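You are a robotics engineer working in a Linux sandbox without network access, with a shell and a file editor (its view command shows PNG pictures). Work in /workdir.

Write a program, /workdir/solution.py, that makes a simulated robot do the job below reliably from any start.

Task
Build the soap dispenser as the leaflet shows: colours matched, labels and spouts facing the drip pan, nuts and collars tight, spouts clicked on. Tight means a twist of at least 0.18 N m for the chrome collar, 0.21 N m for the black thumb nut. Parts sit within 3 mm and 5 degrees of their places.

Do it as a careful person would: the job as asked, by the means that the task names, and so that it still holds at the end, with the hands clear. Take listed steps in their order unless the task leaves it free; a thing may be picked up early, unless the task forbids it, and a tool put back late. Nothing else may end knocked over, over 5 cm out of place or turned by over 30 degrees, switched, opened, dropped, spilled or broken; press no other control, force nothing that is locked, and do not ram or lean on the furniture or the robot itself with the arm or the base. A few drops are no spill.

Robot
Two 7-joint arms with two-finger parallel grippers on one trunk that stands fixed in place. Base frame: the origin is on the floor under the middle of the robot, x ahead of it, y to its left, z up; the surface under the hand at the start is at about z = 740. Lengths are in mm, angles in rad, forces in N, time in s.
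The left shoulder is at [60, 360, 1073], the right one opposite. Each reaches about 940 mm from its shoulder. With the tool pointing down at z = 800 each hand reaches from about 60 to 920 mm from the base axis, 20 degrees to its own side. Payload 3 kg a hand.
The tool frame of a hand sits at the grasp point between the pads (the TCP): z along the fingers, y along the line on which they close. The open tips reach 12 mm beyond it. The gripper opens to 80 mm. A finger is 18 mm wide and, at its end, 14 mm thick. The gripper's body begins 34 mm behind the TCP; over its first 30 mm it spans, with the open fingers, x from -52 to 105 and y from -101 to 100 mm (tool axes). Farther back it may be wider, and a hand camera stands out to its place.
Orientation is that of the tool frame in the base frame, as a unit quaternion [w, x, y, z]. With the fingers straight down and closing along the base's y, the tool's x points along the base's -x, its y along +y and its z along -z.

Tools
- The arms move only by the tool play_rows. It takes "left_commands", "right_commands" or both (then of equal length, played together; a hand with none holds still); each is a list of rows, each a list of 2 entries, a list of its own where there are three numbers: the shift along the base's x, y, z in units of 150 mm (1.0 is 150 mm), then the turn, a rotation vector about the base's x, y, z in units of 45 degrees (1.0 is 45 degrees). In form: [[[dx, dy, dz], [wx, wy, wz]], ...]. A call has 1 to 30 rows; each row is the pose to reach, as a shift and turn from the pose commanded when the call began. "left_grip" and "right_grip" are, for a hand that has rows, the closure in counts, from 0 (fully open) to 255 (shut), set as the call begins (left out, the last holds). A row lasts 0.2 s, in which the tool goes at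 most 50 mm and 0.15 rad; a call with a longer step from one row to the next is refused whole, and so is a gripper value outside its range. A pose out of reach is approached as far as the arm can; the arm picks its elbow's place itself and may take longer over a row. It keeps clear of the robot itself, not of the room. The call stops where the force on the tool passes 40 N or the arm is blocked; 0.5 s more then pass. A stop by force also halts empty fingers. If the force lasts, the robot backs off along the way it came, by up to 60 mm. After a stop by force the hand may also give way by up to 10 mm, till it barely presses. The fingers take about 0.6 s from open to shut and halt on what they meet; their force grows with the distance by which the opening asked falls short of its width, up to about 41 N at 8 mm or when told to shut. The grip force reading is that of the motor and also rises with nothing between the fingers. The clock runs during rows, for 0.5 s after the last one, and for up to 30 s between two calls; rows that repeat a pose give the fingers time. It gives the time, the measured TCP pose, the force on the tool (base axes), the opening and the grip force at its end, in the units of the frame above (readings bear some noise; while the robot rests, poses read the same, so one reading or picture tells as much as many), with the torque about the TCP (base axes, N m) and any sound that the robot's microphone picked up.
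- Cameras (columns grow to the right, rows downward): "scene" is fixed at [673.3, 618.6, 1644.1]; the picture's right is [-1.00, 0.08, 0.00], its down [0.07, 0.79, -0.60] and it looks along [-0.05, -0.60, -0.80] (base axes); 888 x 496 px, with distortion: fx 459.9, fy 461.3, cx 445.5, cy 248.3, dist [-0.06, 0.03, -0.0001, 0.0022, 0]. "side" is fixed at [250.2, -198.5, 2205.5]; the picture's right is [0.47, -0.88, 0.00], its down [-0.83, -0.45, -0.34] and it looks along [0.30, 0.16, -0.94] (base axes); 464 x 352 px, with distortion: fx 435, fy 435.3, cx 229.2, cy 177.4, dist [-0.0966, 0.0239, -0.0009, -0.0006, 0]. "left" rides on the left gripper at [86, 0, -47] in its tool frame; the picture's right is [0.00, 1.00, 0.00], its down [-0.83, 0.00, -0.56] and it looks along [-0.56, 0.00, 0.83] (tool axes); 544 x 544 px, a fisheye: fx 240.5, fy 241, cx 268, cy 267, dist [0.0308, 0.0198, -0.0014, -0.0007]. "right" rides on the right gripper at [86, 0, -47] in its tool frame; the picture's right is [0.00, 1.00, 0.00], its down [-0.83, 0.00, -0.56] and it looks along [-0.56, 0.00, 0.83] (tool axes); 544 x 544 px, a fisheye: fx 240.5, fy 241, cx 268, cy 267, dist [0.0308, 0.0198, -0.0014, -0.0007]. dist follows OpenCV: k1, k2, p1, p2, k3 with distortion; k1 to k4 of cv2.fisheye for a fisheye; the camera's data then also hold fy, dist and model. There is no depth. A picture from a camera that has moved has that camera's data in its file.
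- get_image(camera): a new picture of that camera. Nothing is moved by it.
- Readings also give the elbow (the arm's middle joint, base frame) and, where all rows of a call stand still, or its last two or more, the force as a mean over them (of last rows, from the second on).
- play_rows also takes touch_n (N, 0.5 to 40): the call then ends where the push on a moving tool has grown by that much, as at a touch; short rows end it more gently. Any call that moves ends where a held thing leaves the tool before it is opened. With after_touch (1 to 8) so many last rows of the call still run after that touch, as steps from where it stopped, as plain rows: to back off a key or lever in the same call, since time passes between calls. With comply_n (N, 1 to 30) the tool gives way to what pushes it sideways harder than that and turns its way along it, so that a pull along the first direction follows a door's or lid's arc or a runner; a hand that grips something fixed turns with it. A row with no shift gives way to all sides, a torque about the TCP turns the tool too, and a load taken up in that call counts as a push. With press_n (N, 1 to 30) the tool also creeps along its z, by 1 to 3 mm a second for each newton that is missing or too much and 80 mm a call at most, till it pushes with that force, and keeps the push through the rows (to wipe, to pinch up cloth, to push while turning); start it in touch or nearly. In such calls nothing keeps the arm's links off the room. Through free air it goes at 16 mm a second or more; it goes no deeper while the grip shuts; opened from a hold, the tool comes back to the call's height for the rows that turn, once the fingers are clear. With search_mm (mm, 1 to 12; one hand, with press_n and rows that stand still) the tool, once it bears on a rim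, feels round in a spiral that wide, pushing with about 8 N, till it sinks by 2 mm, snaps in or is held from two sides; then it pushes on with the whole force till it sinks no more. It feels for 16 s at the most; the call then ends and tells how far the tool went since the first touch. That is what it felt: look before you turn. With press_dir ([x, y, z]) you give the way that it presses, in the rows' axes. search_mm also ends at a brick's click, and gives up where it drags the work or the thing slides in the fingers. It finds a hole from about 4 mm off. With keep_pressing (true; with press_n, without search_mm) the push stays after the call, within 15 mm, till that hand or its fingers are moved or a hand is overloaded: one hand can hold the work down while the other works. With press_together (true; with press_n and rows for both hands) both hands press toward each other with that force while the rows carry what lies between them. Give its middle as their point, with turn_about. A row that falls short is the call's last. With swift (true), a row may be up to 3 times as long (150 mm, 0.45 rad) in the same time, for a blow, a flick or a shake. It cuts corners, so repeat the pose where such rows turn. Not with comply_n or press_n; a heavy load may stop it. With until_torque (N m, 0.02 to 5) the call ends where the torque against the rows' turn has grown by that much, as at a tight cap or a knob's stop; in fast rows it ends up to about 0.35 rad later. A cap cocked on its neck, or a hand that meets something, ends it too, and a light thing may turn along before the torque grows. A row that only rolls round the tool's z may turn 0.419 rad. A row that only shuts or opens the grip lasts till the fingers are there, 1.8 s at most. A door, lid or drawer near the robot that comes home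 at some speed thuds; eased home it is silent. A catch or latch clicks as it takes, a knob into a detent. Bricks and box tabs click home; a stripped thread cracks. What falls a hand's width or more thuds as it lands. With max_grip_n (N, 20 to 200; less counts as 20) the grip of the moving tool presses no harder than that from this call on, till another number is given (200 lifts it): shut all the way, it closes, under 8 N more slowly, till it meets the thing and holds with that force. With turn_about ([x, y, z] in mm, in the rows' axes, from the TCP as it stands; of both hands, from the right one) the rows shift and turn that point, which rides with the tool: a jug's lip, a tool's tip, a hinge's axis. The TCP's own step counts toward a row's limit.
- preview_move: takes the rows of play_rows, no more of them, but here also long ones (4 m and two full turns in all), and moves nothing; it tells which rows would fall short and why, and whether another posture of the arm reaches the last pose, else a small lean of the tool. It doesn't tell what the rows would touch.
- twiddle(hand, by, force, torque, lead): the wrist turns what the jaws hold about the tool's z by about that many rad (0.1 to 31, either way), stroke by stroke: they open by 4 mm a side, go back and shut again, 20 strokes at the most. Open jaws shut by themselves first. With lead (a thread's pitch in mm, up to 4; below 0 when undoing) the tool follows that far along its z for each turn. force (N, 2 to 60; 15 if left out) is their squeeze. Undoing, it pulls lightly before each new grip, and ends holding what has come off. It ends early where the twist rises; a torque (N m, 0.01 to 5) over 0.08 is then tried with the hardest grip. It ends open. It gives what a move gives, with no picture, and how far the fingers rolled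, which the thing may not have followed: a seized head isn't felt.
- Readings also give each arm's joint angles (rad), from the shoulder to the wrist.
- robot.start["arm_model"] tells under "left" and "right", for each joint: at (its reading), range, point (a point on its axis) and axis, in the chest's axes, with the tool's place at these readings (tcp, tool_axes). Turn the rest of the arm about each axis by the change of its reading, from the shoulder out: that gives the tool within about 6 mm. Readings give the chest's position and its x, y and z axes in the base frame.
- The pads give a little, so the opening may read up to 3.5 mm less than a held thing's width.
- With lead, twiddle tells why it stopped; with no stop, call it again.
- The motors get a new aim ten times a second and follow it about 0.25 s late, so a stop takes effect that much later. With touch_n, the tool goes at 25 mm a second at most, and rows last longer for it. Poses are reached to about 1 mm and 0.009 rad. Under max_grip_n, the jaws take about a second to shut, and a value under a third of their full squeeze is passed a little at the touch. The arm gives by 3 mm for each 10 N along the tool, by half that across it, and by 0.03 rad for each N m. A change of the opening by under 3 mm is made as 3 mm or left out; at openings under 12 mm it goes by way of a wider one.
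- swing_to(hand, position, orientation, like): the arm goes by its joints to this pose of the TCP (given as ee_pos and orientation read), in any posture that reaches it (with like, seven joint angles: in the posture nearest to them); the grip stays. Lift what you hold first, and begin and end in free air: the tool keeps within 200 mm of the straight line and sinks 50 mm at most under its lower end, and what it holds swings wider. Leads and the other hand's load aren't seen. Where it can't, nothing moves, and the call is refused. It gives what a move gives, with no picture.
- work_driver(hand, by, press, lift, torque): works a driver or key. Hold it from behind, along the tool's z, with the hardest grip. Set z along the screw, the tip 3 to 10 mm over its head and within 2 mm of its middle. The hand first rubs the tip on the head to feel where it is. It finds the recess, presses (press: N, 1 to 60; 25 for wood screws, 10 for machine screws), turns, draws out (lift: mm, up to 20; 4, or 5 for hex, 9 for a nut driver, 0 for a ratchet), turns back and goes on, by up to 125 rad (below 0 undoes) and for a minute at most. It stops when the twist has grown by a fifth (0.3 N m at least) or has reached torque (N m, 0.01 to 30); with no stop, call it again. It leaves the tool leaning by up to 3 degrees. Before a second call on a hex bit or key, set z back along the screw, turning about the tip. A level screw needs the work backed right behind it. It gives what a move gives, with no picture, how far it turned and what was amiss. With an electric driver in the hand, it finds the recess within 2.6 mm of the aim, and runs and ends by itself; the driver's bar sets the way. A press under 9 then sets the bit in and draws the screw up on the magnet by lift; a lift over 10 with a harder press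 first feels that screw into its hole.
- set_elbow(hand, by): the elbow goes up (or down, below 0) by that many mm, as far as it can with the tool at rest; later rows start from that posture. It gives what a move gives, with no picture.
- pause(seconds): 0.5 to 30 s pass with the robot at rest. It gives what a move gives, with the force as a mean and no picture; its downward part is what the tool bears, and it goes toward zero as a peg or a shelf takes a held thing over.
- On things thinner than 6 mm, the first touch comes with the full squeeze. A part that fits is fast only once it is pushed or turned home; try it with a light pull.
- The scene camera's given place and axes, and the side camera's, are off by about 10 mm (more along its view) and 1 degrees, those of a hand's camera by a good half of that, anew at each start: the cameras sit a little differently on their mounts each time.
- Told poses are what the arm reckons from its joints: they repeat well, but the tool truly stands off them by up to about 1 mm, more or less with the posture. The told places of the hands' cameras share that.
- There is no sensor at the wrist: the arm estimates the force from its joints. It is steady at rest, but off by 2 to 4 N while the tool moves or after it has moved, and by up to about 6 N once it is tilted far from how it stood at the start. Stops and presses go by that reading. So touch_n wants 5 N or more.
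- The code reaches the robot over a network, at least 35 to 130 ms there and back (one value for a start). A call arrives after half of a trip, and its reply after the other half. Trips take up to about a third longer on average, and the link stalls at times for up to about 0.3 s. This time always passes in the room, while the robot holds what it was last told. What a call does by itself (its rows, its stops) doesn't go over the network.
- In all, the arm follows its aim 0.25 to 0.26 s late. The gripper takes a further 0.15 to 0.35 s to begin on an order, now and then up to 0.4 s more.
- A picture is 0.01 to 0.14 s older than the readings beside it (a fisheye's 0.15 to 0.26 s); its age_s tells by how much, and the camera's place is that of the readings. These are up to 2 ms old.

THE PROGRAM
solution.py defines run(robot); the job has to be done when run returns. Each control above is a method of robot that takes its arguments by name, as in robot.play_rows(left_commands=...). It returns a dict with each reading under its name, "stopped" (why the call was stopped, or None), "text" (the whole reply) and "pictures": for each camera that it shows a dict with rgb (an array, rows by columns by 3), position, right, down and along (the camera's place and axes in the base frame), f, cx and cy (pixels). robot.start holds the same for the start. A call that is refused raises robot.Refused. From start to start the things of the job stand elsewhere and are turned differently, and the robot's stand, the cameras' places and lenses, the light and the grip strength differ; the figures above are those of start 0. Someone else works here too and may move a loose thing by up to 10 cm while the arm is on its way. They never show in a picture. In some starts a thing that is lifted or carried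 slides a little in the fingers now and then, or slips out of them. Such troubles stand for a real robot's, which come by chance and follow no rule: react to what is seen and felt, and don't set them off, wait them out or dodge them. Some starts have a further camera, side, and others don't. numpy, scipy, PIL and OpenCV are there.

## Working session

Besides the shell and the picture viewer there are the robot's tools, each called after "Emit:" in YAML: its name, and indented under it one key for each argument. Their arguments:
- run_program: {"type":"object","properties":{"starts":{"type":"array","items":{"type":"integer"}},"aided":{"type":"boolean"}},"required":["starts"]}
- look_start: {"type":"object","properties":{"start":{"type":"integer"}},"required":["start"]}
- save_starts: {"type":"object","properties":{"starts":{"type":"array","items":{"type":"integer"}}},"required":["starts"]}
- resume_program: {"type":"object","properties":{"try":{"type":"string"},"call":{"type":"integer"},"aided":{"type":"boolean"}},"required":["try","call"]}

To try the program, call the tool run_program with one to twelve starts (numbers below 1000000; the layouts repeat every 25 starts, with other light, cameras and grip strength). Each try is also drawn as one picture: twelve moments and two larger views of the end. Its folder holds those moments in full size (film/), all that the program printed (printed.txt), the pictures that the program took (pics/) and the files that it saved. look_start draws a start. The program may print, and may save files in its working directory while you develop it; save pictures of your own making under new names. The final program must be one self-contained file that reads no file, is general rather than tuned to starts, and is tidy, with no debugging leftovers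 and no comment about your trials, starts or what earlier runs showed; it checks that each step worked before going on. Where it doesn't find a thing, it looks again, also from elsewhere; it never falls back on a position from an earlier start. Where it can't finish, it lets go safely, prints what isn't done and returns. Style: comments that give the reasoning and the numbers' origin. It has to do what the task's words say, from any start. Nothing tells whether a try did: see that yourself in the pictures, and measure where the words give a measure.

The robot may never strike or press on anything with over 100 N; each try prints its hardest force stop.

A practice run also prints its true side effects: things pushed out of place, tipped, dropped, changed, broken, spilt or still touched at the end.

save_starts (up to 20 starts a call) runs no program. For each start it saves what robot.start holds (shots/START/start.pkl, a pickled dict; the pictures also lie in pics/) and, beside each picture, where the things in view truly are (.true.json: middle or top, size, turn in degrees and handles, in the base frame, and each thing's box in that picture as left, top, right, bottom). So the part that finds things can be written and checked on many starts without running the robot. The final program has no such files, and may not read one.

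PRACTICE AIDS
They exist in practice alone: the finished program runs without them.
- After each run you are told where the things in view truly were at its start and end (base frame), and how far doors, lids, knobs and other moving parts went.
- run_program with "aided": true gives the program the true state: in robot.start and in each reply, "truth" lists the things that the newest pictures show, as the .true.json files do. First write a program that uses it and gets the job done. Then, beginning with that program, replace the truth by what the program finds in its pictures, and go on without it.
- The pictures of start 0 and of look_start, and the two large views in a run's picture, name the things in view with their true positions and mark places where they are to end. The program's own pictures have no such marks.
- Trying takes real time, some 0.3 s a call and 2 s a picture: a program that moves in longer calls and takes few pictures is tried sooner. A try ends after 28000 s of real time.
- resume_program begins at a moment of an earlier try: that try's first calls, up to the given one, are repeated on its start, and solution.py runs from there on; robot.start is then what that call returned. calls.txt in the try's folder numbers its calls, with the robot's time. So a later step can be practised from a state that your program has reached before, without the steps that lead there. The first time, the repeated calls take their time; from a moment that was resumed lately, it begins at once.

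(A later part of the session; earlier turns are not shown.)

```bash
cd /workdir && cat src/32_search.py src/34_world.py
```

```text
class Relief:
    """The height of the topmost solid over each square millimetre of the table."""

    LOW, SIZE = np.array([380, -900]), np.array([800, 1700])

    def __init__(self, solids, under=None):
        self.z = np.zeros(self.SIZE, np.float32) if under is None else under.copy()
        for k, (frame, half) in enumerate(zip(solids.frames, solids.halves)):
            span = np.abs(frame[:2, :3]) @ half + 1
            x, y = (np.arange(*np.clip([int(c - s - low), int(c + s - low) + 2], 0, size))
                    for c, s, low, size in zip(frame[:2, 3], span, self.LOW, self.SIZE))
            if len(x) and len(y):
                cells = self.z[x[0]:x[-1] + 1, y[0]:y[-1] + 1]
                tops = np.stack(np.meshgrid(x + self.LOW[0], y + self.LOW[1], [2000.0], indexing="ij"), -1).reshape(-1, 3)
                enter, leave = solids.only([k]).cut(tops, tops - 2000 * Z, 0)
                np.maximum(cells, np.where(enter < leave, 2000 * (1 - enter), 0).reshape(cells.shape), out=cells)
        self.widened = {0: self.z}

    def at(self, points, margin=0):
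        """The greatest height within the margin of each point."""
        if margin not in self.widened:
            self.widened[margin] = cv2.dilate(self.z, cv2.getStructuringElement(cv2.MORPH_ELLIPSE, (2 * margin + 1,) * 2))
        x, y = (np.clip(points[..., k] - self.LOW[k] + 0.5, 0, self.SIZE[k] - 1).astype(np.int32) for k in (0, 1))
        return self.widened[margin][x, y]


class Layers:
    """The views laid onto surfaces at given heights over the ground, to find things by their top view.

    An edge that truly lies at such a height falls on the same cells in all views, and others don't.
    A cell holds the edge's strength and its doubled direction as a complex number.
    """

    STEP = 2.0

    def __init__(self, views, low, high, ground):
        self.views, self.low, self.levels = views, np.array(low, float), {}
        self.cells = np.stack(np.meshgrid(*(np.arange(a, b, self.STEP) for a, b in zip(low, high)), [0.0], indexing="ij"), -1)[:, :, 0]
        self.cells[..., 2] = ground(self.cells)
        z = self.cells[..., 2].astype(np.float32)
        self.even = cv2.morphologyEx(z, cv2.MORPH_GRADIENT, np.ones((3, 3))) < 3

    def level(self, height, tone):
        if height not in self.levels:
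            size = self.cells.shape[:2]
            edges, tones, total = np.zeros(size, np.complex64), np.zeros((len(TONES), *size), np.float32), np.zeros(size, np.float32)
            for view in self.views:
                first, last = (np.clip((view.eye[:2] + d - self.low) / self.STEP, 0, size).astype(int) for d in ((-480, -380), (480, 380)))
                if (last - first).min() < 8:
                    continue
                window = np.s_[first[0]:last[0], first[1]:last[1]]
                points = self.cells[window] + height * Z
                few = points[2::4, 2::4]
                distance = np.linalg.norm(view.eye - few, axis=-1)
                weight = view.sees(few.reshape(-1, 3), 4).reshape(distance.shape) * (200 * np.maximum(view.eye[2] - few[..., 2], 0) / distance ** 2) ** 2
                weight = cv2.resize(weight.astype(np.float32), points.shape[1::-1])
                uv = view.project(points).astype(np.float32)
                image = sample(view.image, uv)
                gx, gy = cv2.Sobel(image, -1, 0, 1, scale=0.25), cv2.Sobel(image, -1, 1, 0, scale=0.25)
                xx, yy, xy = (cv2.transform(a * b, np.ones((1, 3))) for a, b in ((gx, gx), (gy, gy), (gx, gy)))
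                edges[window] += weight * (xx - yy + 2j * xy) / (xx + yy + (8 * view.grain) ** 2)
                for k, name in enumerate(TONES):
                    tones[k][window] += weight * sample(view.tones[name], uv)
                total[window] += weight
            total += 0.1
            self.levels[height] = edges * self.even / total, (tones / total).astype(np.uint8)
        edges, tones = self.levels[height]
        if tone:
            edges = edges * cv2.dilate(tones[TONES.index(tone)], np.ones((5, 5))) / np.float32(255)
        return [cv2.GaussianBlur(np.ascontiguousarray(c), (0, 0), 0.6) for c in (edges.real, edges.imag)]

    def find(self, shape, rest, yaws, tone, count, allowed=True):
        """The best places for a shape that rests so, as (score, pose), best first."""
        eye = np.array([3.0, 2.0, 1e4])
        points, tangent, *_ = shape.contour(rest, eye)
        keep = (np.abs(tangent[:, 2]) < 0.5) & ~shape.solids.at(rest).hide(points, eye)
        every = max(1, keep.sum() // 50)
        points, tangent = points[keep][::every], tangent[keep][::every]
        middle = (points.min(0) + points.max(0)) / 2 * [1, 1, 0]
        # Heights are put in steps of 4 mm, and only the five commonest are used.
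        heights = 4 * np.round(points[:, 2] / 4)
        values, counts = np.unique(heights, return_counts=True)
        values = values[np.argsort(-counts)[:5]]
        heights = values[np.abs(heights[:, None] - values).argmin(1)]
        pad = int(np.linalg.norm((points - middle)[:, :2], axis=1).max() / self.STEP) + 2
        maps = {h: [np.pad(c, pad) for c in self.level(h, tone)] for h in values}
        n, m = self.even.shape
        best, best_yaw = np.zeros((n, m), np.float32), np.zeros((n, m), np.float32)
        for yaw in yaws:
            score = np.zeros((n, m), np.float32)
            cells = np.round(place(turn(Z, yaw), points - middle)[:, :2] / self.STEP).astype(int) + pad
            for (i, j), angle, h in zip(cells, 2 * (np.arctan2(tangent[:, 1], tangent[:, 0]) + np.radians(yaw)), heights):
                for layer, factor in zip(maps[h], (-np.cos(angle), -np.sin(angle))):
                    cv2.scaleAdd(layer[i:i + n, j:j + m], factor / len(cells), score, score)
            best_yaw[score > best] = yaw
            np.maximum(best, score, out=best)
        peaks = np.argwhere((best == cv2.dilate(best, np.ones((9, 9)))) & (best > 0.04) & allowed)
        peaks = peaks[np.argsort(-best[tuple(peaks.T)])[:count]]
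        floor = ndimage.median_filter(self.cells[..., 2], 3)
        return [(float(best[i, j]), shift(*self.cells[i, j, :2], floor[i, j]) @ turn(Z, best_yaw[i, j]) @ shift(-middle) @ rest)
                for i, j in peaks]


def triangulate(views):
    """Points of print and other texture that two of the views both show."""
    sift, points = cv2.SIFT_create(contrastThreshold=0.02), [np.zeros((0, 3))]
    found = [(view, *sift.detectAndCompute(np.clip(view.image.mean(-1), 0, 255).astype(np.uint8), None)) for view in views]
    for (a, spots_a, marks_a), (b, spots_b, marks_b) in itertools.combinations(found, 2):
        pairs = [m for m, second in cv2.BFMatcher().knnMatch(marks_a, marks_b, 2) if m.distance < 0.8 * second.distance]
        ray_a = a.rays(np.reshape([spots_a[m.queryIdx].pt for m in pairs], (-1, 2))) @ a.T[:3, :3].T
        ray_b = b.rays(np.reshape([spots_b[m.trainIdx].pt for m in pairs], (-1, 2))) @ b.T[:3, :3].T
        normal, between_eyes = np.cross(ray_a, ray_b), b.eye - a.eye
        sine = np.linalg.norm(normal, axis=1) + 1e-9
        depth = (np.cross(between_eyes, ray_b) * normal).sum(1) / sine ** 2
        # Sight lines have to meet, at a fair angle, and beyond the fingers.
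        good = (np.abs(normal @ between_eyes) < 1.5 * sine) & (sine > 0.14) & (depth > 130)
        points.append(a.eye + (ray_a * depth[:, None])[good])
    return np.concatenate(points)


# --------------------------------------------------------------------------------------------
# The robot's picture of the bench: which part is where.
# --------------------------------------------------------------------------------------------

# Doubts for fit(), in mm and degrees along and about x, y and z.
FLAT = (6, 6, 0.1, 0.05, 0.05, 8)          # it lies flat and may only have slid
FREE = (6, 6, 4, 6, 6, 8)


class Part:
    def __init__(self, kind, colour=None, y=0.0):
        self.kind, self.shape, self.y = KINDS[kind], KINDS[kind].shape, y
        self.tone = colour or self.kind.tone
        self.name = f"{colour} {kind}" if colour else kind
        self.T = None                      # its pose; None while that isn't known
        self.last = None                   # where it was last known to be
        self.host = self.on_host = None    # the part that it goes on, and its place in that one's frame
        self.placed = False
        self.inspected = False             # whether it was seen from close by, from several sides
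        self.misses = []                   # tool poses with which it was not got hold of
        self.faces = None                  # while a flask's label isn't found: what was seen of each face

    def lose(self):
        self.last, self.T = self.last if self.T is None else self.T, None
        self.placed, self.inspected, self.misses = False, False, []

    @property
    def seat(self):
        return (self.host.T if self.host.placed else self.host.seat) @ self.on_host

    @property
    def upright(self):
        return self.T[2, 2] > np.cos(np.radians(4))

    @property
    def middle(self):
        return place(self.T, self.kind.middle)

    @property
    def solids(self):
        return self.shape.solids.at(self.T)


class World:
    def __init__(self):
        self.mat = types.SimpleNamespace(shape=mat_shape(), T=None)
        self.bench = bench_shape().solids
        self.leaflet, self.base, self.pan, self.grid, self.bar = map(Part, ("leaflet", "base", "pan", "grid", "bar"))
        self.tiles, self.flasks, self.spouts = ([Part(kind, colour, y) for colour, y in POCKETS.items()]
                                                for kind in ("tile", "flask", "spout"))
        self.pumps, self.collars = ([Part(kind) for _ in POCKETS] for kind in ("pump", "collar"))
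        self.nuts = [Part("nut"), Part("nut")]
        # In the order in which they are looked for: what is easy to tell comes first.
        self.parts = [self.base, self.bar, self.leaflet, *self.tiles, *self.pumps, *self.flasks, self.pan,
                      self.grid, *self.spouts, *self.nuts, *self.collars]
        self.reliefs = {}

    def known(self, *without):
        return [part for part in self.parts if part.T is not None and part not in without]

    def solids(self, *without):
        return sum((part.solids for part in self.known(*without)), self.bench.at(self.mat.T))

    def relief(self, *without):
        """The relief of all that is known; that of the bench and the last one made are kept."""
        key = b"".join(part.T.tobytes() for part in self.known(*without))
        if self.reliefs.get("key") != key:
            if self.reliefs.get("mat") is not self.mat.T:
                self.reliefs.update(mat=self.mat.T, bench=Relief(self.bench.at(self.mat.T)).z)
            loose = sum((part.solids for part in self.known(*without)), Solids())
            self.reliefs.update(key=key, all=Relief(loose, self.reliefs["bench"]))
        return self.reliefs["all"]

    def ground(self, *without):
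        """The height on which a thing may rest at given points: the relief without its thin walls."""
        level = cv2.morphologyEx(self.relief(*without).z, cv2.MORPH_OPEN, np.ones((11, 11)))
        return Relief(Solids(), np.maximum(level, TABLE)).at

    def best_views(self, part, T, views, count=6):
        """The views that show a part at this pose largest."""
        others, points = self.solids(part), place(T, part.shape.edges[::len(part.shape.edges) // 12 + 1, :3])
        worth = [(view.sees(points) & ~others.hide(points, view.eye, -1)).mean()
                 / np.linalg.norm(points.mean(0) - view.eye) ** 2 for view in views]
        return [views[k] for k in np.argsort(worth)[::-1][:count] if worth[k] > 0.1 * max(worth)]

    def evidence(self, part, T, views):
        """From 0 for no sign of a part at this pose to 1 for every edge in its place."""
        others = self.solids(part)
        agreement, weight = np.sum([(0, 0)] + [view.evidence(part.shape, T, others, part.tone) for view in views], axis=0)
        return agreement / (weight + 3)

    def refine(self, part, T, views, doubt, reaches=(5, 4, 3, 2, 1.5), axes=np.eye(3)):
        """Fit a part from a guess some mm off. Gives (evidence, pose)."""
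        others = self.solids(part)
        if part.tone in HUES and doubt[0] > 3:                   # the edge of a colour is found from farther off
            T = fit(part.shape, T, views, others, doubt, pose(place(T, part.kind.middle), axes), (14, 10, 7), part.tone)
        T = fit(part.shape, T, views, others, doubt, pose(place(T, part.kind.middle), axes), reaches)
        return self.evidence(part, T, views), T

    def move(self, part, T):
        """Note that a part has moved, with all that sits on it."""
        for other in self.known():
            if other.placed and other.host is part:
                self.move(other, T @ inverse(part.T) @ other.T)
        part.T = T

    def label_shares(self, flask, views):
        """For each face of a flask: how much of the label's place was seen in its colour, and at all."""
        shares, others = np.zeros((4, 2)), self.solids(flask)
        for k, view in itertools.product(range(4), views):
            face = flask.T @ turn(Z, 90 * k)
            points = place(face, LABEL)
            sight = view.eye - points.mean(0)
            square_on = -face[:3, 0] @ unit(sight)
            if square_on > 0.25:
                weight = (view.sees(points) & ~others.hide(points, view.eye, 3)) * square_on * 200 ** 2 / (sight @ sight)
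                shares[k] += np.mean(weight * sample(view.tones[flask.tone], view.project(points)[None])[0] / 255), weight.mean()
        return shares

    def find_label(self, flask, views):
        """Turn a flask's pose to put the label at its -x, once that is seen or three faces are seen bare."""
        flask.faces += self.label_shares(flask, views)
        coloured, weight = flask.faces.T
        # A label shows under a sixth of the flask's colour; a bare face, even with glare, over a quarter.
        share = np.where(weight > 0.08, coloured / (weight + 1e-9), 0.23)
        if share.min() < 0.2 or (share > 0.26).sum() == 3:
            flask.T, flask.faces = flask.T @ turn(Z, 90 * share.argmin()), None

    def examine(self, part, T, views, ground):
        """Fit a part as lying flat and, on uneven ground, also as leaning. Gives (evidence, pose)."""
        skin, middle = place(T, part.kind.skin), place(T, part.kind.middle)
        heights = ground(middle + (skin - middle) * 1.2)
        heights = heights[heights < skin[:, 2].min() + 25]
        if not len(heights):
            return 0.0, T
        results = [self.refine_resting(part, shift(0, 0, z - skin[:, 2].min()) @ T, views, ground, FLAT)
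                   for z in {np.percentile(heights, share, method="nearest") for share in (30, 70)}]
        if np.ptp(heights) > 3:
            results.append(self.refine_resting(part, settle(part.kind, T, ground), views, ground))
        return max(results, key=lambda result: result[0])

    def refine_resting(self, part, T, views, ground, doubt=FREE):
        """Fit a part that has to end on the ground, neither over nor in it, and leaning by under 50
        degrees. A fit that is free in all six ways has to do a little better than a flat one."""
        evidence, T = self.refine(part, T, views, doubt)
        skin = place(T, part.kind.skin)
        floating = abs(np.percentile(skin[:, 2] - ground(skin), 2))
        toppled = part.kind.nearest_rest(T)[2, :3] @ T[2, :3] < 0.64
        return evidence - 0.02 * (doubt is FREE) - 0.03 * max(floating - 2, 0) - toppled, T

    def polish(self, part, evidence, T, views, ground):
        """A fit can catch on the wrong edges: try again from around it while that helps."""
        for _ in range(3):
            rest = part.kind.nearest_rest(T)
            R, middle = T @ inverse(rest), place(T, part.kind.middle)
            along, across = np.ptp(place(rest, part.kind.skin), axis=0)[:2] / 12 + 4
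            hops = [shift(k * along, 0, 0) for k in (1, -1)] + [shift(0, k * across, 0) for k in (1, -1)]
            if part.kind.looks or rest[2, 2] < 0.9:
                hops += [turn(Z, k * min(25, 800 / part.kind.radius)) for k in (1, -1)]
            level = shift(middle) @ swing(R[:3, 2], Z) @ pose(axes=R[:3, :3])
            results = [self.examine(part, level @ hop @ pose(axes=rest[:3, :3]) @ shift(-part.kind.middle), views, ground)
                       for hop in hops]
            if R[2, 2] < 0.99:
                results += [self.refine_resting(part, about(middle, turn(axis, k)) @ T, views, ground)
                            for axis in (X, Y) for k in (0, 10, -10)]
            best = max(results, key=lambda result: result[0])
            if best[0] < evidence + 0.015:
                break
            evidence, T = best
        return evidence, T

    def search(self, parts, views, low, high):
        """Look for lost parts between two corners (x, y); those that are found get their pose."""
        ground = self.ground()
        flat = Layers(views, low, high, ground)
        # A part that leans on a step has its foot on the lower ground beside it.
        lowest = lambda cells: ndimage.minimum_filter(ground(cells), 29)
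        stepped = Layers(views, low, high, lowest)
        by_a_step = np.ptp([f(flat.cells[..., 2], 15) for f in (ndimage.minimum_filter, ndimage.maximum_filter)], axis=0) > 3
        for part in parts:
            kind, results = part.kind, []

            def consider(layers, rest, count, fitter, allowed=True):
                span = 360 if rest[2, 2] ** 2 < 0.99 else 360 / kind.looks if kind.looks else 1
                # The turn between two tries moves the part's end by under two cells.
                yaws = np.arange(0, span, min(200 / kind.radius, 12))
                seeds = [seed for seed in layers.find(part.shape, rest, yaws, part.tone, 14, allowed)
                         if not self.collides(part, seed[1], 0.12)]
                for score, T in seeds[:count]:
                    near = self.best_views(part, T, views)
                    if near and score > 0.4 * seeds[0][0]:
                        evidence, T = fitter(part, T, near, ground)
                        if not self.collides(part, T):
                            # It is likeliest upright, and not on top of something else.
                            perched = place(T, kind.skin)[:, 2].min() > TABLE + MAT + 3
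                            results.append((evidence - 0.03 * (1 - T[2, 2]) - 0.12 * perched, T, near))
                results.sort(key=lambda result: -result[0])

            if part.last is not None and (near := self.best_views(part, part.last, views)):
                evidence, T = self.refine_resting(part, part.last, near, ground)
                results += [] if self.collides(part, T) else [(evidence, T, near)]
            for rest in kind.rests[0 if kind.stands else 1:]:
                consider(flat, rest, 4 if rest[2, 2] > 0.9 else 2, self.examine)
            if kind.radius < 45 and (not results or results[0][0] < kind.seen + 0.15):
                for degrees, axis in itertools.product((22, 44, 66), (X, -X, Y, -Y) if kind.looks else (X,)):
                    consider(stepped, kind.resting(turn(axis, degrees)), 2, self.refine_resting, by_a_step)
            self.results = [r[:2] for r in results]
            if results and results[0][0] > 0.5 * kind.seen:
                evidence, T = self.polish(part, *results[0], ground)
                self.results[0] = (evidence, T)
                if evidence > kind.seen:
                    part.T = T
                    if part in self.flasks:
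                        part.faces = np.zeros((4, 2))

    def collides(self, part, T, share=0.04):
        """Whether more than a share of a part at this pose would be inside others, or it is off the table."""
        bench = self.bench.at(self.mat.T)
        others = sum((other.solids for other in self.known(part)), bench.only(slice(2, None)))
        skin = place(T, part.kind.skin[::len(part.kind.skin) // 150 + 1])
        on_table = bench.only([0]).distance(np.r_[skin.mean(0)[:2], TABLE - 1][None])[0] < 0
        distance = others.distance(skin)
        middles = np.reshape([other.middle for other in self.known(part)], (-1, 3))
        swallows = (part.shape.solids.at(T).distance(middles) < -4).any()
        return not on_table or swallows or (distance < -1).mean() > share or (distance < 1).mean() > 0.4 + share

    def find_mat(self, views):
        """Roughly, as the place where a teal rectangle of its size fits best. Gives how well, up to 1."""
        cells = np.stack(np.meshgrid(np.arange(350, 1250, 5.0), np.arange(-950, 950, 5.0), [TABLE + MAT], indexing="ij"), -1)[:, :, 0]
        teal, total = np.zeros((2, *cells.shape[:2]), np.float32)
        for view in views:
            weight = view.sees(cells.reshape(-1, 3), 4).reshape(total.shape) * (400 / np.linalg.norm(cells - view.eye, axis=-1)) ** 4
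            teal, total = teal + weight * sample(view.tones["teal"], view.project(cells)) / 255, total + weight
        teal, best = (teal / (total + 0.003)).astype(np.float32), 0
        patch = np.stack(np.meshgrid(*[np.arange(-460, 461, 5.0)] * 2, [-1], indexing="ij"), -1).reshape(-1, 3)
        for yaw in range(-15, 16, 3):
            distance = self.mat.shape.solids.at(turn(Z, yaw)).distance(patch).reshape(185, 185)
            # Teal counts most just inside the rim, and against it just outside.
            pattern = np.where(distance < 0, 1 + 2 * (distance > -25), -3 * (distance < 25))
            score = cv2.filter2D(teal, -1, (pattern / pattern[distance < 0].sum()).astype(np.float32), borderType=cv2.BORDER_CONSTANT)
            if score.max() > best:
                best, self.mat.T = score.max(), shift(cells.reshape(-1, 3)[score.argmax()]) @ turn(Z, yaw)
        return best

    def find_leaflet(self, views):
        """Its print, slid down the slope to the table, falls on the line of its foot."""
        behind = place(self.mat.T, (260, 0, 80))
        views = [view for view in views if np.linalg.norm(view.project(behind) - view.centre) < 190]
        x, y, z = place(inverse(self.mat.T), triangulate(views)).T
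        foot = x - (z + MAT) / np.tan(np.radians(60))
        keep = (foot > 150) & (foot < 300) & (z > 10) & (np.abs(y) < 400)
        if keep.sum() > 20:
            slope, at_middle = siegelslopes(foot[keep], y[keep])
            middle = np.percentile(y[keep & (np.abs(foot - slope * y - at_middle) < 4)], [1, 99]).mean()
            self.leaflet.T = self.mat.T @ shift(at_middle + slope * middle, middle, -MAT) @ turn(Z, -np.degrees(np.arctan(slope)))


def settle(kind, T, ground):
    """Let a part down onto uneven ground: tip it, with its top kept in place, while its middle sinks."""
    skin = kind.skin[::len(kind.skin) // 400 + 1]
    top = place(T, kind.middle)
    top[2] = place(T, skin)[:, 2].max()
    for limit in (0.15, 0.15, 0.08, 0.03):
        points = place(T, skin)
        arm, room = points - points.mean(0), points[:, 2] - ground(points)
        keep = room > -12                  # what is higher than that stands beside it, not under it
        if not keep.any():
            break
        sink, *tip = linprog([1, 0, 0], -np.c_[room * 0 + 1, arm[:, 1], -arm[:, 0]][keep], room[keep],
                             bounds=[(None, None), (-limit, limit), (-limit, limit)]).x
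        T = about(np.r_[top[:2], points[:, 2].mean()] if limit < 0.1 else top, screw(np.r_[0, 0, 0, tip, 0])) @ T
        T = shift(0, 0, points[:, 2].mean() + sink - place(T, skin)[:, 2].mean()) @ T
    return T
```

```bash
cd /workdir && cat src/40_arm.py src/50_plan.py
```

```text
# --------------------------------------------------------------------------------------------
# The arms.
# --------------------------------------------------------------------------------------------

DOWN = turn(Y, 180)          # fingers straight down, the camera on the robot's side
ROW_MM, ROW_DEG, ROWS = 48.0, 8.3, 30      # a little under play_rows' 50 mm and 0.15 rad


def tool_at(position, yaw=0.0, pointing=-Z):
    """A tool pose: turned by yaw about the vertical, then leaned to point the given way."""
    return shift(position) @ swing(-Z, pointing) @ turn(Z, yaw) @ DOWN


def leaning(degrees, towards):
    """The direction that leans from straight down by so much, towards the given heading."""
    a, b = np.radians([degrees, towards])
    return np.array([np.sin(a) * np.cos(b), np.sin(a) * np.sin(b), -np.cos(a)])


def between(A, B, step=ROW_MM, angle=ROW_DEG):
    """Poses on the straight way from A (left out) to B."""
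    distance, degrees = apart(A, B)
    n = max(1, int(np.ceil(max(distance / step, degrees / angle))))
    way = np.r_[B[:3, 3] - A[:3, 3], rotation_vector(B @ inverse(A))]
    return [about(A[:3, 3], screw(way * k / n)) @ A for k in range(1, n + 1)]


class Arm:
    """One arm: what it can reach, and its moves. All arms share the latest readings."""

    # From arm_model: shoulder to elbow and elbow to wrist, the wrist's offset from the tool's
    # axis, how far behind the TCP that is, and the forearm's slant against its own joint axis.
    UPPER, FORE, OFFSET, BEHIND, SLANT = 326.6, 392.8, 88.0, 207.0, 12.1

    def __init__(self, robot, readings, name, model):
        self.robot, self.readings, self.name = robot, readings, name
        self.side = 1 if name == "left" else -1
        self.shoulder = np.add(readings["chest position"], model["point"][1])
        self.last_joint = np.array(model["range"][6])
        self.camera = Camera()
        self.view = None                   # its camera's latest picture
        self.part = self.hold = None       # what it holds, and that part's pose in the tool's frame
        self.width = 0.0                   # of that part, between the pads

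    def read(self, key):
        return self.readings[f"{self.name}_{key}"]

    @property
    def told(self):
        w, *v = self.read("orientation")
        return pose(self.read("ee_pos"), Rotation.from_quat([*v, w]).as_matrix())

    @property
    def pose(self):
        return self.camera.drift @ self.told

    @property
    def gap(self):
        return self.read("finger_gap")

    @property
    def holding(self):
        """The opening may read 3.5 mm under a held thing's width; empty jaws shut to 0."""
        return max(self.width - 4.5, 0.8) < self.gap < self.width + 2.5

    def twist(self, T):
        """The tool's yaw against the arm's own plane, which the last joint has to make up."""
        x, z = T[..., :3, 0], T[..., :3, 2]
        level = x - (x[..., 2:] / (z[..., 2:] - 1.000001)) * (z - Z)
        out = T[..., :3, 3] - self.BEHIND * z - self.shoulder
        degrees = np.degrees(np.arctan2(-level[..., 1], -level[..., 0]) - np.arctan2(out[..., 1], out[..., 0]))
        middle = self.side * np.degrees(self.last_joint.mean())
        return middle + wrap(degrees - middle)

    def posture(self, T):
        """For tool poses: mm of reach to spare, degrees to spare at the wrist, the wrist's place."""
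        z = T[..., :3, 2]
        out = T[..., :3, 3] - self.BEHIND * z - self.shoulder
        across = out - z * (out * z).sum(-1, keepdims=True)
        wrist = out - self.OFFSET * unit(across)
        span = np.linalg.norm(wrist, axis=-1)
        spare = self.UPPER + self.FORE - span
        cosine = (span ** 2 + self.FORE ** 2 - self.UPPER ** 2) / (2 * span * self.FORE)
        forearm = np.degrees(np.arcsin(wrist[..., 2] / span) - np.arccos(np.clip(cosine, -1, 1))) - self.SLANT
        pitch = np.degrees(np.arctan2(z[..., 2], (z * unit(out * [1, 1, 0])).sum(-1)))
        pitch = np.where(pitch > 0, pitch - 360, pitch)
        lean = np.degrees(np.arccos(np.clip(-z[..., 2], -1, 1)))
        # A lean is partly made by the forearm's roll, which uses up some of the last joint's range.
        half = np.degrees(np.ptp(self.last_joint)) / 2
        roll = half - np.abs(self.twist(T) - self.side * np.degrees(self.last_joint.mean())) - 0.3 * lean
        # The sixth joint lets the tool point up to 33 degrees beyond the forearm.
        return spare, np.minimum(roll, 33 - (pitch - forearm)), wrist + self.shoulder

    def reaches(self, T, spare=3.5):
        """Within 15 degrees of a joint's end the arm starts to give up position for turn."""
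        length, degrees, _ = self.posture(T)
        return (length >= spare) & (degrees >= 15)

    def drawn_in(self, T, spare=3.5):
        """The pose, moved towards the shoulder as far as it takes to bring it within reach."""
        for _ in range(3):
            T = shift(unit((self.shoulder - T[:3, 3]) * [1, 1, 0]) * max(spare - self.posture(T)[0], 0)) @ T
        return T

    def sweep(self, A, B):
        """Poses from A (left out) to B through free air: the long way round where the wrist needs
        it, and drawn in towards the shoulder where the straight way is out of reach."""
        twists = self.twist(A), self.twist(B)
        n = max(1, np.linalg.norm(B[:3, 3] - A[:3, 3]) / ROW_MM, abs(twists[1] - twists[0]) / 20,
                angle_between(A[:3, 2], B[:3, 2]) / 10)
        share = np.linspace(0, 1, 4 * int(np.ceil(n)) + 1)
        wanted = min(12, self.posture(A)[0], self.posture(B)[0])
        fine = [A]
        for s in share[1:-1]:
            T = tool_at(A[:3, 3] * (1 - s) + B[:3, 3] * s, 0, A[:3, 2] * (1 - s) + B[:3, 2] * s)
            fine.append(self.drawn_in(T @ turn(Z, self.twist(T) - twists[0] * (1 - s) - twists[1] * s), wanted))
        return self.pace(fine + [B])

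    @staticmethod
    def pace(fine):
        """Rows as long as are allowed, evenly along a finely given way."""
        steps = [apart(A, B) for A, B in zip(fine, fine[1:])]
        time = np.cumsum([0] + [max(d / ROW_MM, a / ROW_DEG, 1e-9) for d, a in steps])
        rows = []
        for t in np.linspace(0, time[-1], int(np.ceil(time[-1])) + 1)[1:]:
            k = min(np.searchsorted(time, t), len(time) - 1)
            A, B = fine[k - 1], fine[k]
            way = np.r_[B[:3, 3] - A[:3, 3], rotation_vector(B @ inverse(A))]
            rows.append(about(A[:3, 3], screw(way * (t - time[k - 1]) / (time[k] - time[k - 1]))) @ A)
        return rows

    def play(self, poses, gap=None, **options):
        """Go through the poses. Returns why the arm stopped, or None. The rows are reckoned from the
        measured pose, which takes out what the arm fell short by; under load its aim stays ahead."""
        origin, heard = self.pose, []
        for first in range(0, len(poses), ROWS):
            batch = poses[first:first + ROWS]
            rows = [[((T[:3, 3] - origin[:3, 3]) / 150).tolist(),
                     (rotation_vector(T @ inverse(origin)) / (np.pi / 4)).tolist()] for T in batch]
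            if gap is not None:
                options[self.name + "_grip"] = int(round(255 * (1 - gap / 80)))
            reply = self.robot.play_rows(**{self.name + "_commands": rows}, **options)
            heard.append(reply.get("heard") or "")
            self.readings.update(reply, heard=" ".join(heard))
            if reply["stopped"]:
                return reply["stopped"]
            origin = batch[-1]
        return None

    def line(self, T, step=ROW_MM, rest=0, **options):
        return self.play(between(self.pose, T, step) + [T] * rest, **options)

    def grip(self, gap):
        return self.play([self.pose], gap=gap)


# --------------------------------------------------------------------------------------------
# Planning: which hand takes a part how, and where it is set down on the way if need be.
# --------------------------------------------------------------------------------------------

HOVER = 65.0                 # over a grasp by this much, the hand's camera has the part in its middle
DESCENT = 20.0               # mm a row: in the 0.25 s that a stop takes, the arm's give then adds under 50 N


def raised(T, by):
    return shift(0, 0, by) @ T


def grip(point, below, width, headings, most, spare=(16, 10), cost=0.0, rest=0, fine=90, aside=(0,), rolls=(0,)):
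    """A family of grips on a part that rests in the given way.

    The pads meet at the point (in the part's frame) and reach no more than `below` under it. They
    close along y turned by a heading, and the tool leans about that line by up to `most`. The
    jaws open by `spare` more than the width. Only leans up to `fine` may fit the part into place.
    To get a part out of a corner, the pads may also stand aside (mm) or close askew (rolls).
    """
    return types.SimpleNamespace(**locals())


ALONG_X, ALONG_Y = (90, 270), (0, 180)
ACROSS_ARM = (0, 20, 40, 140, 160, 180, 200, 220, 320, 340)
CORNER = dict(cost=2, fine=-1, aside=(0, -6, 6), rolls=(0, -12, 12))
GRIPS = {
    # The pan's wall is pinched: beside the tile slots there is no room for a finger outside it.
    "pan": [grip((-22, y, 9.5), 4.5, 2.5, ALONG_X, 42, (14,), abs(y) / 25) for y in (0, -35, 35)]
           + [grip((0, y, 9), 6, 47, ALONG_X, 42, cost=2, fine=-1) for y in (0, -35, 35)]
           + [grip((0, -93.5, 9.5), 4.5, 2.5, ALONG_Y, 42, (14,), 3, fine=-1)],
    # By its tab, with the finger tips over the rim of the pan that it goes into; or across its width.
    "grid": [grip((0, 0, 16), 4, 4, ALONG_X, 42, (12,))]
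            + [grip((0, y, 5), below, 39, ALONG_X, 42, (12, 8), 2 + abs(y) / 30 + (below < 3), fine=-1)
               for y in (0, -25, 25, -50, 50, -75, 75) for below in (4, 1.5)],
    # The tips stay over the wall of the pocket behind the tile's slot.
    "tile": [grip((0, y, 25), 4, 3.5, ALONG_X, 49, (12,), abs(y) / 10) for y in (0, -10, 10)]
            + [grip((0, 0, 25), 5, 44, ALONG_Y, 42, (12, 8), 3), grip((0, 0, 23), 1.5, 44, ALONG_Y, 49, (12,), 3, 1)],
    "flask": [grip((0, 0, 102), 9, 24, range(0, 360, 15), 63, (20, 12), 0.5, fine=42),
              grip((0, 0, 79), 8, 48, range(0, 360, 90), 49),
              *(grip((0, 0, z), 9, 48, range(0, 360, 90), 126, cost=1, fine=56) for z in (64, 35))],
    # Where it lies at the start, only fingers through two of its holes can lean far enough to reach it.
    "bar": [grip((0, y, 3), 2.7, 42, ALONG_X, 21, (14, 10), abs(y) / 18) for y in (0, -36, 36)]
           + [grip((0, -36, 2.5), below, 46, ALONG_Y, 28, (12,), 3, fine=-1) for below in (2.1, 5.5)],
    "nut": [grip((0, 0, 9), 6, 27, (0,), 49, fine=21), grip((0, 0, 9), 7, 27, ALONG_X, 42, rest=1, fine=-1),
            grip((0, 0, 9), 4.5, 27, (0,), 42, rest=2, fine=-1)],
    "pump": [grip((0, 0, 20), 7.5, 8, (0,), 42, (16,)), grip((0, 0, 24), 7, 8, ALONG_X, 49, (16,), 2, 1)],
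    "collar": [grip((0, 0, 11), 6, 34, (0,), 49, fine=21)],
    # One that lies on its side is taken from the tip of its arm to its back, to turn it about that
    # arm, or by its ends, to bring it to where there is room for that.
    "spout": [grip((0, 0, 14), 7, 23.5, ACROSS_ARM, 42, fine=28)]
             + [grip((-22.9, 0, 15), 6.3, 69.3, ALONG_X, 49, (10.7,), rest=rest, fine=-1) for rest in (1, 2, 3)]
             + [grip((0, 0, 11.5), below, 23, ALONG_Y, 21, cost=cost, rest=rest, fine=-1)
                for rest in (1, 2, 3) for below, cost in ((8, 0), (2, 1))]
             + [grip((0, 0, 18), 5, 23.5, ACROSS_ARM, 56, (9,), **CORNER),
                grip((-22.9, 0, 16), 5, 69.3, ALONG_X, 56, (10.7,), **CORNER),
                *(grip((x, 0, 17), 4, 7.6, ALONG_Y, 56, (9,), **CORNER) for x in (-30, -48))]}


class Grasps:
    """All ways to hold a kind of part: tool poses in the part's frame, and what goes with each."""

    def __init__(self, kind):
        rows, skin = [], kind.shape.solids.skin(2 if kind.radius < 45 else 3)
        for g in GRIPS[kind.name]:
            rest, shut = kind.rests[g.rest], hand_solids(g.width + 4)
            near = skin[np.linalg.norm(skin - g.point, axis=1) < 120]
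            for towards, lean, aside in itertools.product(g.headings, range(-g.most, g.most + 1, 7), g.aside):
                R = turn(Y, lean) @ DOWN
                side = 1 if lean >= 0 else -1
                # From the finger's lowest corner the point lies up and, unless the finger stands
                # on that corner, inward.
                inward = -9 * side * np.cos(np.radians(2 * lean))
                to_point = place(R, (-9 * side, 0, 12.25)) + g.below * Z + (inward + aside) * X
                if abs(lean) > 90:
                    to_point = 3 * R[:3, 2]
                at_point = inverse(rest) @ shift(place(rest, g.point)) @ turn(Z, towards)
                local = place(inverse(at_point @ shift(-to_point) @ R), near)
                if shut.only(slice(0, 4)).distance(local).min() > 0.2 and shut.only(slice(4, 8)).distance(local).min() > 2.5:
                    rows += [(at_point @ turn(X, roll) @ shift(-to_point) @ R, g.width, g.width + spare,
                              g.cost + (spare != g.spare[0]) + abs(aside) / 4 + abs(roll) / 5, abs(lean) <= g.fine)
                             for spare in g.spare for roll in g.rolls]
        self.T, self.width, self.opening, self.cost, self.fine = map(np.array, zip(*rows))
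        n = kind.fold or 24
        self.spins = np.array([turn(Z, 360 * k / n) for k in range(n)])


class Planner:
    STAGE = 6.0              # a setting down costs as much as leaning the tool by 60 degrees more

    def __init__(self, world, arms):
        self.world, self.arms, self.grasps = world, arms, {}
        hand = hand_solids(0)
        parts = [hand.only([k]).skin(spacing) for k, spacing in enumerate((4.6, 7, 4.6, 7, 11.5, 11.5, 23, 11.5))]
        self.points = np.concatenate(parts)
        self.fingers = sum(len(p) for p in parts[:4])
        # As the jaws open, a finger's inner face marks where it was and its outer face where it gets to.
        y = self.points[:, 1]
        self.side = np.concatenate([np.full(len(p), s) for p, s in zip(parts, (1, 1, -1, -1, 0, 0, 0, 0))])
        self.outer = np.clip(np.abs(y) / 14.5, 0, 1)
        self.ball = np.array([leaning(a, b) for a in range(0, 91, 18) for b in range(0, 360, 360 // (1 + a // 5))])

    def hand_points(self, arm, tools, width, opening):
        """Points on the hand, the wrist and the forearm's end for each tool pose; the fingers' come first."""
        local = np.repeat(self.points[None], len(tools), 0)
        width, opening = np.reshape(width, (-1, 1)), np.reshape(opening, (-1, 1))
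        local[..., 1] += self.side * (width + self.outer * (opening - width)) / 2
        wrist = arm.posture(tools)[2][:, None]
        forearm = wrist + 120 * unit(arm.shoulder - wrist)
        return np.concatenate([local @ tools[:, :3, :3].transpose(0, 2, 1) + tools[:, None, :3, 3],
                               wrist + 72 * self.ball, forearm + 62 * self.ball], 1)

    def cost(self, arm, tools, width, opening, rise, relief):
        """How awkward it is to bring the hand straight down to each tool pose; infinite if it can't be done."""
        cost = np.full(len(tools), np.inf)
        k = np.flatnonzero(arm.reaches(tools) & arm.reaches(raised(tools, rise)) & (tools[:, 2, 2] < -0.45))
        for k in np.array_split(k, len(k) // 200 + 1):
            points = self.hand_points(arm, tools[k], *(np.broadcast_to(w, len(tools))[k] for w in (width, opening)))
            fingers, body = points[:, :self.fingers], points[:, self.fingers:]
            clear = [(p[..., 2] - relief.at(p, margin)).min(1, initial=1e3) > over
                     for p, margin, over in ((fingers, 2, 0.1), (body, 4, 3), (fingers, 6, 0.1), (body, 12, 8))]
            length, degrees, _ = arm.posture(tools[k])
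            awkward = (np.degrees(np.arccos(np.clip(-tools[k, 2, 2], -1, 1))) / 10 + 1.5 * ~clear[2] + 1.0 * ~clear[3]
                       + np.maximum(1 - length / 15, 0) + np.maximum(1.5 - degrees / 20, 0) + np.abs(arm.twist(tools[k])) / 300)
            cost[k] = np.where(clear[0] & clear[1], awkward, np.inf)
        return cost

    def ways(self, grasps, poses, rise, relief, wanted=True, letting_go=False):
        """For a part at any of the poses (pose, grasp, 4, 4): the least cost by arm and grasp, and
        the pose that has it."""
        poses = np.broadcast_to(poses, (len(poses), len(grasps.T), 4, 4))
        opening = np.minimum(grasps.opening, grasps.width + 12) if letting_go else grasps.opening
        cost = np.full((len(self.arms), *poses.shape[:2]), np.inf)
        for a, arm in enumerate(self.arms):
            g = np.flatnonzero(np.broadcast_to(wanted, (len(self.arms), len(grasps.T)))[a])
            if len(g):
                tools = (poses[:, g] @ grasps.T[g]).reshape(-1, 4, 4)
                widths = (np.tile(w[g], len(poses)) for w in (grasps.width, opening))
                cost[a][:, g] = self.cost(arm, tools, *widths, rise, relief).reshape(len(poses), -1)
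        return cost.min(1) + grasps.cost, poses[cost.argmin(1), np.arange(len(grasps.T))]

    @staticmethod
    def rise(part, T, relief):
        """How far a part has to come up from this pose to be free of what is round it."""
        skin = place(T, part.kind.skin)
        return max((relief.at(skin, 4) - skin[:, 2]).max(), 5)

    def spots(self, part, rest, relief, away):
        """Free places on the mat for a part that rests so, where both hands get at it best, each
        with a cost for being cramped. They keep off the points in `away`."""
        mat = self.world.mat.T
        room = Relief(Solids(), cv2.distanceTransform((np.abs(relief.z - mat[2, 3]) < 0.5).astype(np.uint8), cv2.DIST_L2, 3))
        centres = place(mat, np.stack(np.meshgrid(np.arange(-145, 60, 8.0), np.arange(-370, 371, 16.0), [0.0]), -1).reshape(-1, 3))
        for point in away:
            centres = centres[np.linalg.norm((centres - point)[:, :2], axis=1) > 150]
        farther_arm = np.max([np.linalg.norm((centres - arm.shoulder)[:, :2], axis=1) for arm in self.arms], axis=0)
        rest = shift(-place(rest, part.kind.middle) * [1, 1, 0]) @ rest
        outline = place(rest, part.kind.skin[::len(part.kind.skin) // 120 + 1])
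        yaws = np.arange(0, 360 if rest[2, 2] ** 2 < 0.99 else 360 / part.kind.fold if part.kind.fold else 1, 30)
        found = []
        for yaw in yaws + heading(mat[:3, 0]):
            free = room.at(centres[:, None] + place(turn(Z, yaw), outline)).min(1)
            merit = np.where(free > 5, 3 * np.minimum(free, 30) - np.maximum(farther_arm, 740), -np.inf)
            for _ in range(3 if len(yaws) > 6 else 6):
                k = merit.argmax()
                if merit[k] > -np.inf:
                    found.append((shift(centres[k]) @ turn(Z, yaw) @ rest, max(1.5 - free[k] / 14, 0)))
                merit[np.linalg.norm(centres - centres[k], axis=1) < 70] = -np.inf
        return found

    @staticmethod
    def tipped(kind, grasps, T, degrees):
        """The part at a pose, tipped about each grasp's closing line and standing on its edge."""
        R = np.zeros((len(grasps.T), 4, 4)) + np.eye(4)
        R[:, :3, :3] = Rotation.from_rotvec(grasps.T[:, :3, 1] * np.radians(degrees)).as_matrix()
        poses = T @ shift(kind.middle) @ R @ shift(-kind.middle)
        skin = kind.skin[::len(kind.skin) // 300 + 1]
        poses[:, 2, 3] = place(T, skin)[:, 2].min() - (poses[:, 2, :3] @ skin.T).min(1)
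        return poses

    def take(self, part, relief):
        """The grasps of a part's kind, and their costs and the part's pose for taking it where it is."""
        if part.kind not in self.grasps:
            self.grasps[part.kind] = Grasps(part.kind)
        grasps, rise = self.grasps[part.kind], max(self.rise(part, part.T, relief) + 20, HOVER)
        return grasps, *self.ways(grasps, (part.T @ grasps.spins)[:, None], rise, relief)

    def plan(self, part, goal, aside=False, away=()):
        """The next move that brings a part towards its goal, or None. With `aside`, it is to be
        set down on the mat in any case."""
        kind, relief = part.kind, self.world.relief(part)
        grasps, take, start = self.take(part, relief)
        for T in part.misses:
            take += 4 * (np.abs(start @ grasps.T - T)[..., :3, :3].max((-1, -2)) < 0.3)
        if not np.isfinite(take).any():
            return None
        fit_in, to = self.ways(grasps, (goal @ grasps.spins)[:, None], self.rise(part, goal, relief) + 20, relief, grasps.fine, True)
        set_down, down_at = np.full(take.shape, np.inf), to.copy()
        direct = np.inf if aside else fit_in
        # Costs are worked out backwards from the goal: by way of one place on the mat, and failing
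        # that by way of two. A part let go of on its edge, tipped by up to 24 degrees, falls onto its foot.
        upright, plain = kind.rests[:kind.stands], grasps.cost < 2
        for rests, more in ((upright, False), (upright, plain), (kind.rests[1:] if part.T[2, 2] < 0.75 else upright, False)):
            if (take + direct).min() < self.STAGE + 2 or np.isfinite(take + set_down).any():
                break
            onward = np.minimum(fit_in, set_down)
            stages = [(crowded + self.STAGE + (self.ways(grasps, (T @ grasps.spins)[:, None], HOVER, relief, np.isfinite(onward))[0]
                                               + onward).min(), T) for rest in rests for T, crowded in self.spots(part, rest, relief, away)]
            for value, T in sorted(stages, key=lambda stage: stage[0])[:30]:
                for tip in (0, -12, 12, -24, 24) if part.T[2, :3] @ T[2, :3] < 0.75 and kind.fold or part.T[2, 2] < 0.75 <= T[2, 2] else (0,):
                    if np.isfinite(value):
                        poses = np.array([self.tipped(kind, grasps, S, tip) for S in T @ grasps.spins])
                        cost, at = self.ways(grasps, poses, HOVER, relief, np.isfinite(take) | more, True)
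                        cost += value + abs(tip) / 8
                        better = cost < set_down
                        set_down[better], down_at[better] = cost[better], at[better]
        total = take + np.minimum(direct, set_down)
        a, g = np.unravel_index(total.argmin(), total.shape)
        if not np.isfinite(total[a, g]):
            return None
        final = not aside and fit_in[a, g] <= set_down[a, g]
        return types.SimpleNamespace(arm=self.arms[a], start=start[a, g], grasp=grasps.T[g], width=grasps.width[g],
                                     opening=grasps.opening[g], to=(to if final else down_at)[a, g], final=final, cost=total[a, g])

    def route(self, arm, B, load=None, lowest=0.0):
        """Rows to a tool pose: straight up, across at the lowest height that clears everything by
        15 mm, and straight down. The load is points in the tool's frame."""
        A, relief = arm.pose, self.world.relief()
        tops = [raised(T, max(lowest - T[2, 3], 0)) for T in (A, B)]
        for _ in range(6):
            tops = [arm.drawn_in(T) for T in tops]
            across = arm.sweep(*tops)
            fine = np.array([tops[0]] + [T for a, b in zip([tops[0]] + across, across) for T in between(a, b, 14, 4)])
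            points = self.hand_points(arm, fine, arm.gap, 80)
            if load is not None:
                points = np.concatenate([points, load @ fine[:, :3, :3].transpose(0, 2, 1) + fine[:, None, :3, 3]], 1)
            lack = (relief.at(points, 12) + 15 - points[..., 2]).max(1)
            if lack.max() < 1:
                break
            level = (fine[:, 2, 3] + lack)[lack > 0].max()
            tops = [raised(T, max(level - T[2, 3], 0)) for T in tops]
        # A row is repeated at each corner, or the arm would cut it.
        up = between(A, tops[0]) + tops[:1] if apart(A, tops[0])[0] > 2 else []
        down = tops[1:] + between(tops[1], B, DESCENT) if apart(B, tops[1])[0] > 0.01 else []
        return up + across + down
```

```bash
cd /workdir && cat src/55_scout.py
```

```text
# --------------------------------------------------------------------------------------------
# Getting about, and looking for things.
# --------------------------------------------------------------------------------------------

HIGH = TABLE + 160           # an empty hand travels with its tips over a flask, wherever that is put
CLOSE_UP = (9, 7, 5, 4, 3, 2, 1.5)         # reaches for fit(), in pixels, when the camera is near


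class Trouble(Exception):
    """A step did not go as it should. The message tells what was seen or felt."""


class Scout:
    """Moves the hands through free air, and keeps the world up to date with their cameras."""

    # For the left hand, from the mat's middle: x, y, height, yaw, lean and its heading. The right
    # hand does the same mirrored. Together they see each spot of the table from several sides.
    SURVEY = ((-75, 130, 212, 0, 0, 0), (-35, 70, 202, -10, 22, 0), (-65, 400, 222, 20, 0, 0),
              (-15, 330, 222, 70, 12, 90), (5, 330, 227, -90, 0, 0), (-75, 130, 187, -90, 25, -90),
              (-65, 220, 197, -140, 22, 90), (15, 190, 237, -180, 0, 0))

    def __init__(self, robot):
        self.robot, self.readings, self.world = robot, dict(robot.start), World()
        self.arms = [Arm(robot, self.readings, name, robot.start["arm_model"][name]) for name in ("left", "right")]
        self.planner = Planner(self.world, self.arms)
        self.surveys = 0

    def travel(self, arm, T, gap=None, rest=0):
        if self.world.mat.T is None:
            rows = arm.sweep(arm.pose, T)
        elif arm.part:
            rows = self.planner.route(arm, T, place(arm.hold, arm.part.kind.skin[::len(arm.part.kind.skin) // 200 + 1]))
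        else:
            rows = self.planner.route(arm, T, lowest=HIGH)
        stopped = arm.play(rows + [T] * rest, gap)
        if arm.part and not arm.holding:
            raise Trouble("it slipped out of the fingers")
        if apart(arm.pose, T)[0] > 5:
            raise Trouble(f"the {arm.name} hand did not get there ({stopped})")

    def park(self, arm):
        """Beside the robot, out of the other arm's way and clear of the table."""
        T = tool_at((470, arm.side * 430, 1020))
        if max(apart(arm.pose, T)) > 5:
            self.travel(arm, T)

    def look(self, arm, T=None, gap=None):
        """A picture from where the hand is, or from a pose. A picture is up to 0.26 s old, so the
        hand rests for two rows first."""
        if T is not None:
            self.park(self.arms[arm is self.arms[0]])
            self.travel(arm, T, gap, rest=2)
        arm.view = View(self.robot.get_image(camera=arm.name)["pictures"][arm.name], arm.camera, arm.told, arm.gap)
        return arm.view

    def survey(self):
        """Pictures of the whole table; each time from somewhat other places."""
        views, (dx, dy, spin) = [], ((0, 0, 0), (-40, -60, 25), (25, 50, -25))[self.surveys % 3]
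        self.surveys += 1
        for arm in self.arms:
            for x, y, z, yaw, lean, towards in self.SURVEY:
                T = tool_at(place(self.world.mat.T, (x + dx, arm.side * (y + dy), z)), arm.side * (yaw + spin), leaning(lean, arm.side * towards))
                T = arm.drawn_in(T, 12)
                if arm.reaches(T) and not arm.part:
                    views.append(self.look(arm, T, 80))
        return views

    def search_table(self, views):
        x, y, _ = self.world.mat.T[:3, 3]
        self.world.search([part for part in self.world.parts if part.T is None and part is not self.world.leaflet
                           and all(part is not arm.part for arm in self.arms)], views, (x - 203, y - 570), (x + 262, y + 570))
        self.find_labels(views)

    def find_labels(self, views):
        for flask in self.world.flasks:
            if flask.T is not None and flask.faces is not None:
                self.world.find_label(flask, views)

    def begin(self):
        """Find the mat, learn from it how the cameras sit, and find the kit."""
        world, views = self.world, []
        for arm in self.arms:
            self.park(arm)
        for x, y, z in ((470, 430, 1020), (560, 250, 1080), (560, 560, 1080)):
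            views += [self.look(arm, tool_at((x, arm.side * y, z))) for arm in self.arms]
            if world.find_mat(views) > 0.25:
                break
            world.mat.T = None
        else:
            raise Trouble("the mat is not to be seen")
        views, mat, base, bar = self.survey(), world.mat, world.base, world.bar
        calibrate(views, [mat], lambda thing: Solids(), (30, 20, 12, 8, 5, 4), "teal")
        calibrate(views, [mat], lambda thing: Solids(), (5, 4, 3, 3, 2))
        # The kit comes with the base in the mat's middle and with the bar, the tiles and the pumps
        # in their holders. That is tried first; what isn't seen there is searched for like the rest.
        base.T, bar.T = mat.T @ shift(35, 0, 12), mat.T @ shift(123, 0, 12)
        others = lambda thing: world.solids(thing)
        calibrate(views, [mat, base, bar], others, (5, 4, 4, 3, 3, 2.5, 2, 2))
        for arm in self.arms:
            centre_on_pads(arm.camera, views)
        calibrate(views, [mat, base, bar], others, (4, 3, 2.5, 2, 2), mounts=False)
        world.find_leaflet(views)
        holders = [(tile, mat.T @ shift(-120, y, 0)) for tile in world.tiles for y in (205, 275, 345)]
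        holders += [(pump, mat.T @ shift(110, y, 94)) for pump, y in zip(world.pumps, (-230, -285, -340))]
        for part, T in [(base, base.T), (bar, bar.T)] + holders:
            if part.T is None or part in (base, bar):
                evidence, T = world.refine(part, T, world.best_views(part, T, views), FLAT)
                part.T = T if evidence > part.kind.seen else None
        self.search_table(views)

    def look_round(self, points, count, heights, normals=None, without=None):
        """Pictures of the points from different sides, with the TCP at any of the heights."""
        world, centre, choices = self.world, points.mean(0), []
        others, relief = world.solids(without), world.relief()
        for arm in self.arms:
            tools = np.array([arm.drawn_in(tool_at((*centre[:2], z), yaw) @ shift(back, 0, 0), 10)
                              for yaw in range(0, 360, 30) for z in heights for back in (0, 45)])
            room = np.isfinite(self.planner.cost(arm, raised(tools, -15), 70, 90, 15, relief))
            for T in tools[room & (arm.part is None)]:
                view = arm.view.moved(T)
                sight = view.eye - points
                square_on = 1 if normals is None else np.maximum((unit(sight) * normals).sum(1) - 0.25, 0)
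                worth = (view.sees(points) & ~others.hide(points, view.eye, 2)) * square_on / (sight ** 2).sum(1)
                choices.append([worth, unit(view.eye - centre), arm, T])
        chosen, need = [], np.ones(len(points))
        while choices and len(chosen) < count:
            # What has been seen matters less from then on, and a change of arms takes time.
            best = max(choices, key=lambda c: c[0] @ need * (1 if any(c[2] is d[2] for d in chosen) else 0.7))
            chosen.append(best)
            need[best[0] > 0] *= 0.5
            choices = [c for c in choices if angle_between(c[1], best[1]) > 28 and c[0].any()]
        return [self.look(arm, T, 80) for _, _, arm, T in sorted(chosen, key=lambda c: (c[2] is not chosen[0][2], c[2].twist(c[3])))]

    def review(self, point):
        """Look at all that is within reach of a drop or of someone's 10 cm from a point. What is
        no longer where it was is searched for there, with all else that is missing."""
        world = self.world
        spots = np.array([(point[0] + x, point[1] + y, 0) for x in range(-120, 121, 40) for y in range(-120, 121, 40)], float)
        spots[:, 2] = world.relief().at(spots) + 8
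        views = self.look_round(spots[spots[:, 2] > TABLE], 5, (HIGH, HIGH + 45))
        for part in world.known(world.leaflet):
            if np.linalg.norm((part.middle - point)[:2]) < 120 + part.kind.radius and (not part.placed or part is world.base):
                evidence, T = world.refine(part, part.T, world.best_views(part, part.T, views) or views, FLAT)
                if evidence > 0.8 * part.kind.seen:
                    world.move(part, T)
                else:
                    part.lose()
        world.search([part for part in world.parts if part.T is None and part.last is not None
                      and all(part is not arm.part for arm in self.arms)], views, point[:2] - 200, point[:2] + 200)
        self.find_labels(views)

    def find(self, part):
        """Look for a lost part: first round the place where it was, then twice over the whole table."""
        if part.T is None and part.last is not None:
            self.review(place(part.last, part.kind.middle))
        for _ in range(2):
            if part.T is None:
                self.search_table(self.survey())
        if part.T is None:
            raise Trouble("it is nowhere to be seen")

    def inspect(self, part):
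        """How a part leans or lies is only told well enough from close by."""
        middle, faces = part.middle, part.faces
        top = place(part.T, part.kind.skin)[:, 2].max()
        views = self.look_round(place(part.T, part.shape.edges[::len(part.shape.edges) // 20 + 1, :3]), 3,
                                top + np.array([45, 80, 120, 160]), without=part)
        part.lose()
        self.world.search([part], views, middle[:2] - 45 - part.kind.radius, middle[:2] + 45 + part.kind.radius)
        if part.T is None:
            raise Trouble("it is not where it was")
        part.inspected = True
        self.find_labels(views)

    def look_for_label(self, flask):
        """Look at the faces that have not been seen well."""
        faces = [flask.T @ turn(Z, 90 * k) for k in np.flatnonzero(flask.faces[:, 1] < 0.15)] or [flask.T]
        points, normals = np.concatenate([place(T, LABEL[::4]) for T in faces]), np.repeat([-T[:3, 0] for T in faces], len(LABEL[::4]), 0)
        self.find_labels(self.look_round(points, min(len(faces), 2), (HIGH - 60, HIGH - 15, HIGH + 30), normals, flask))
```

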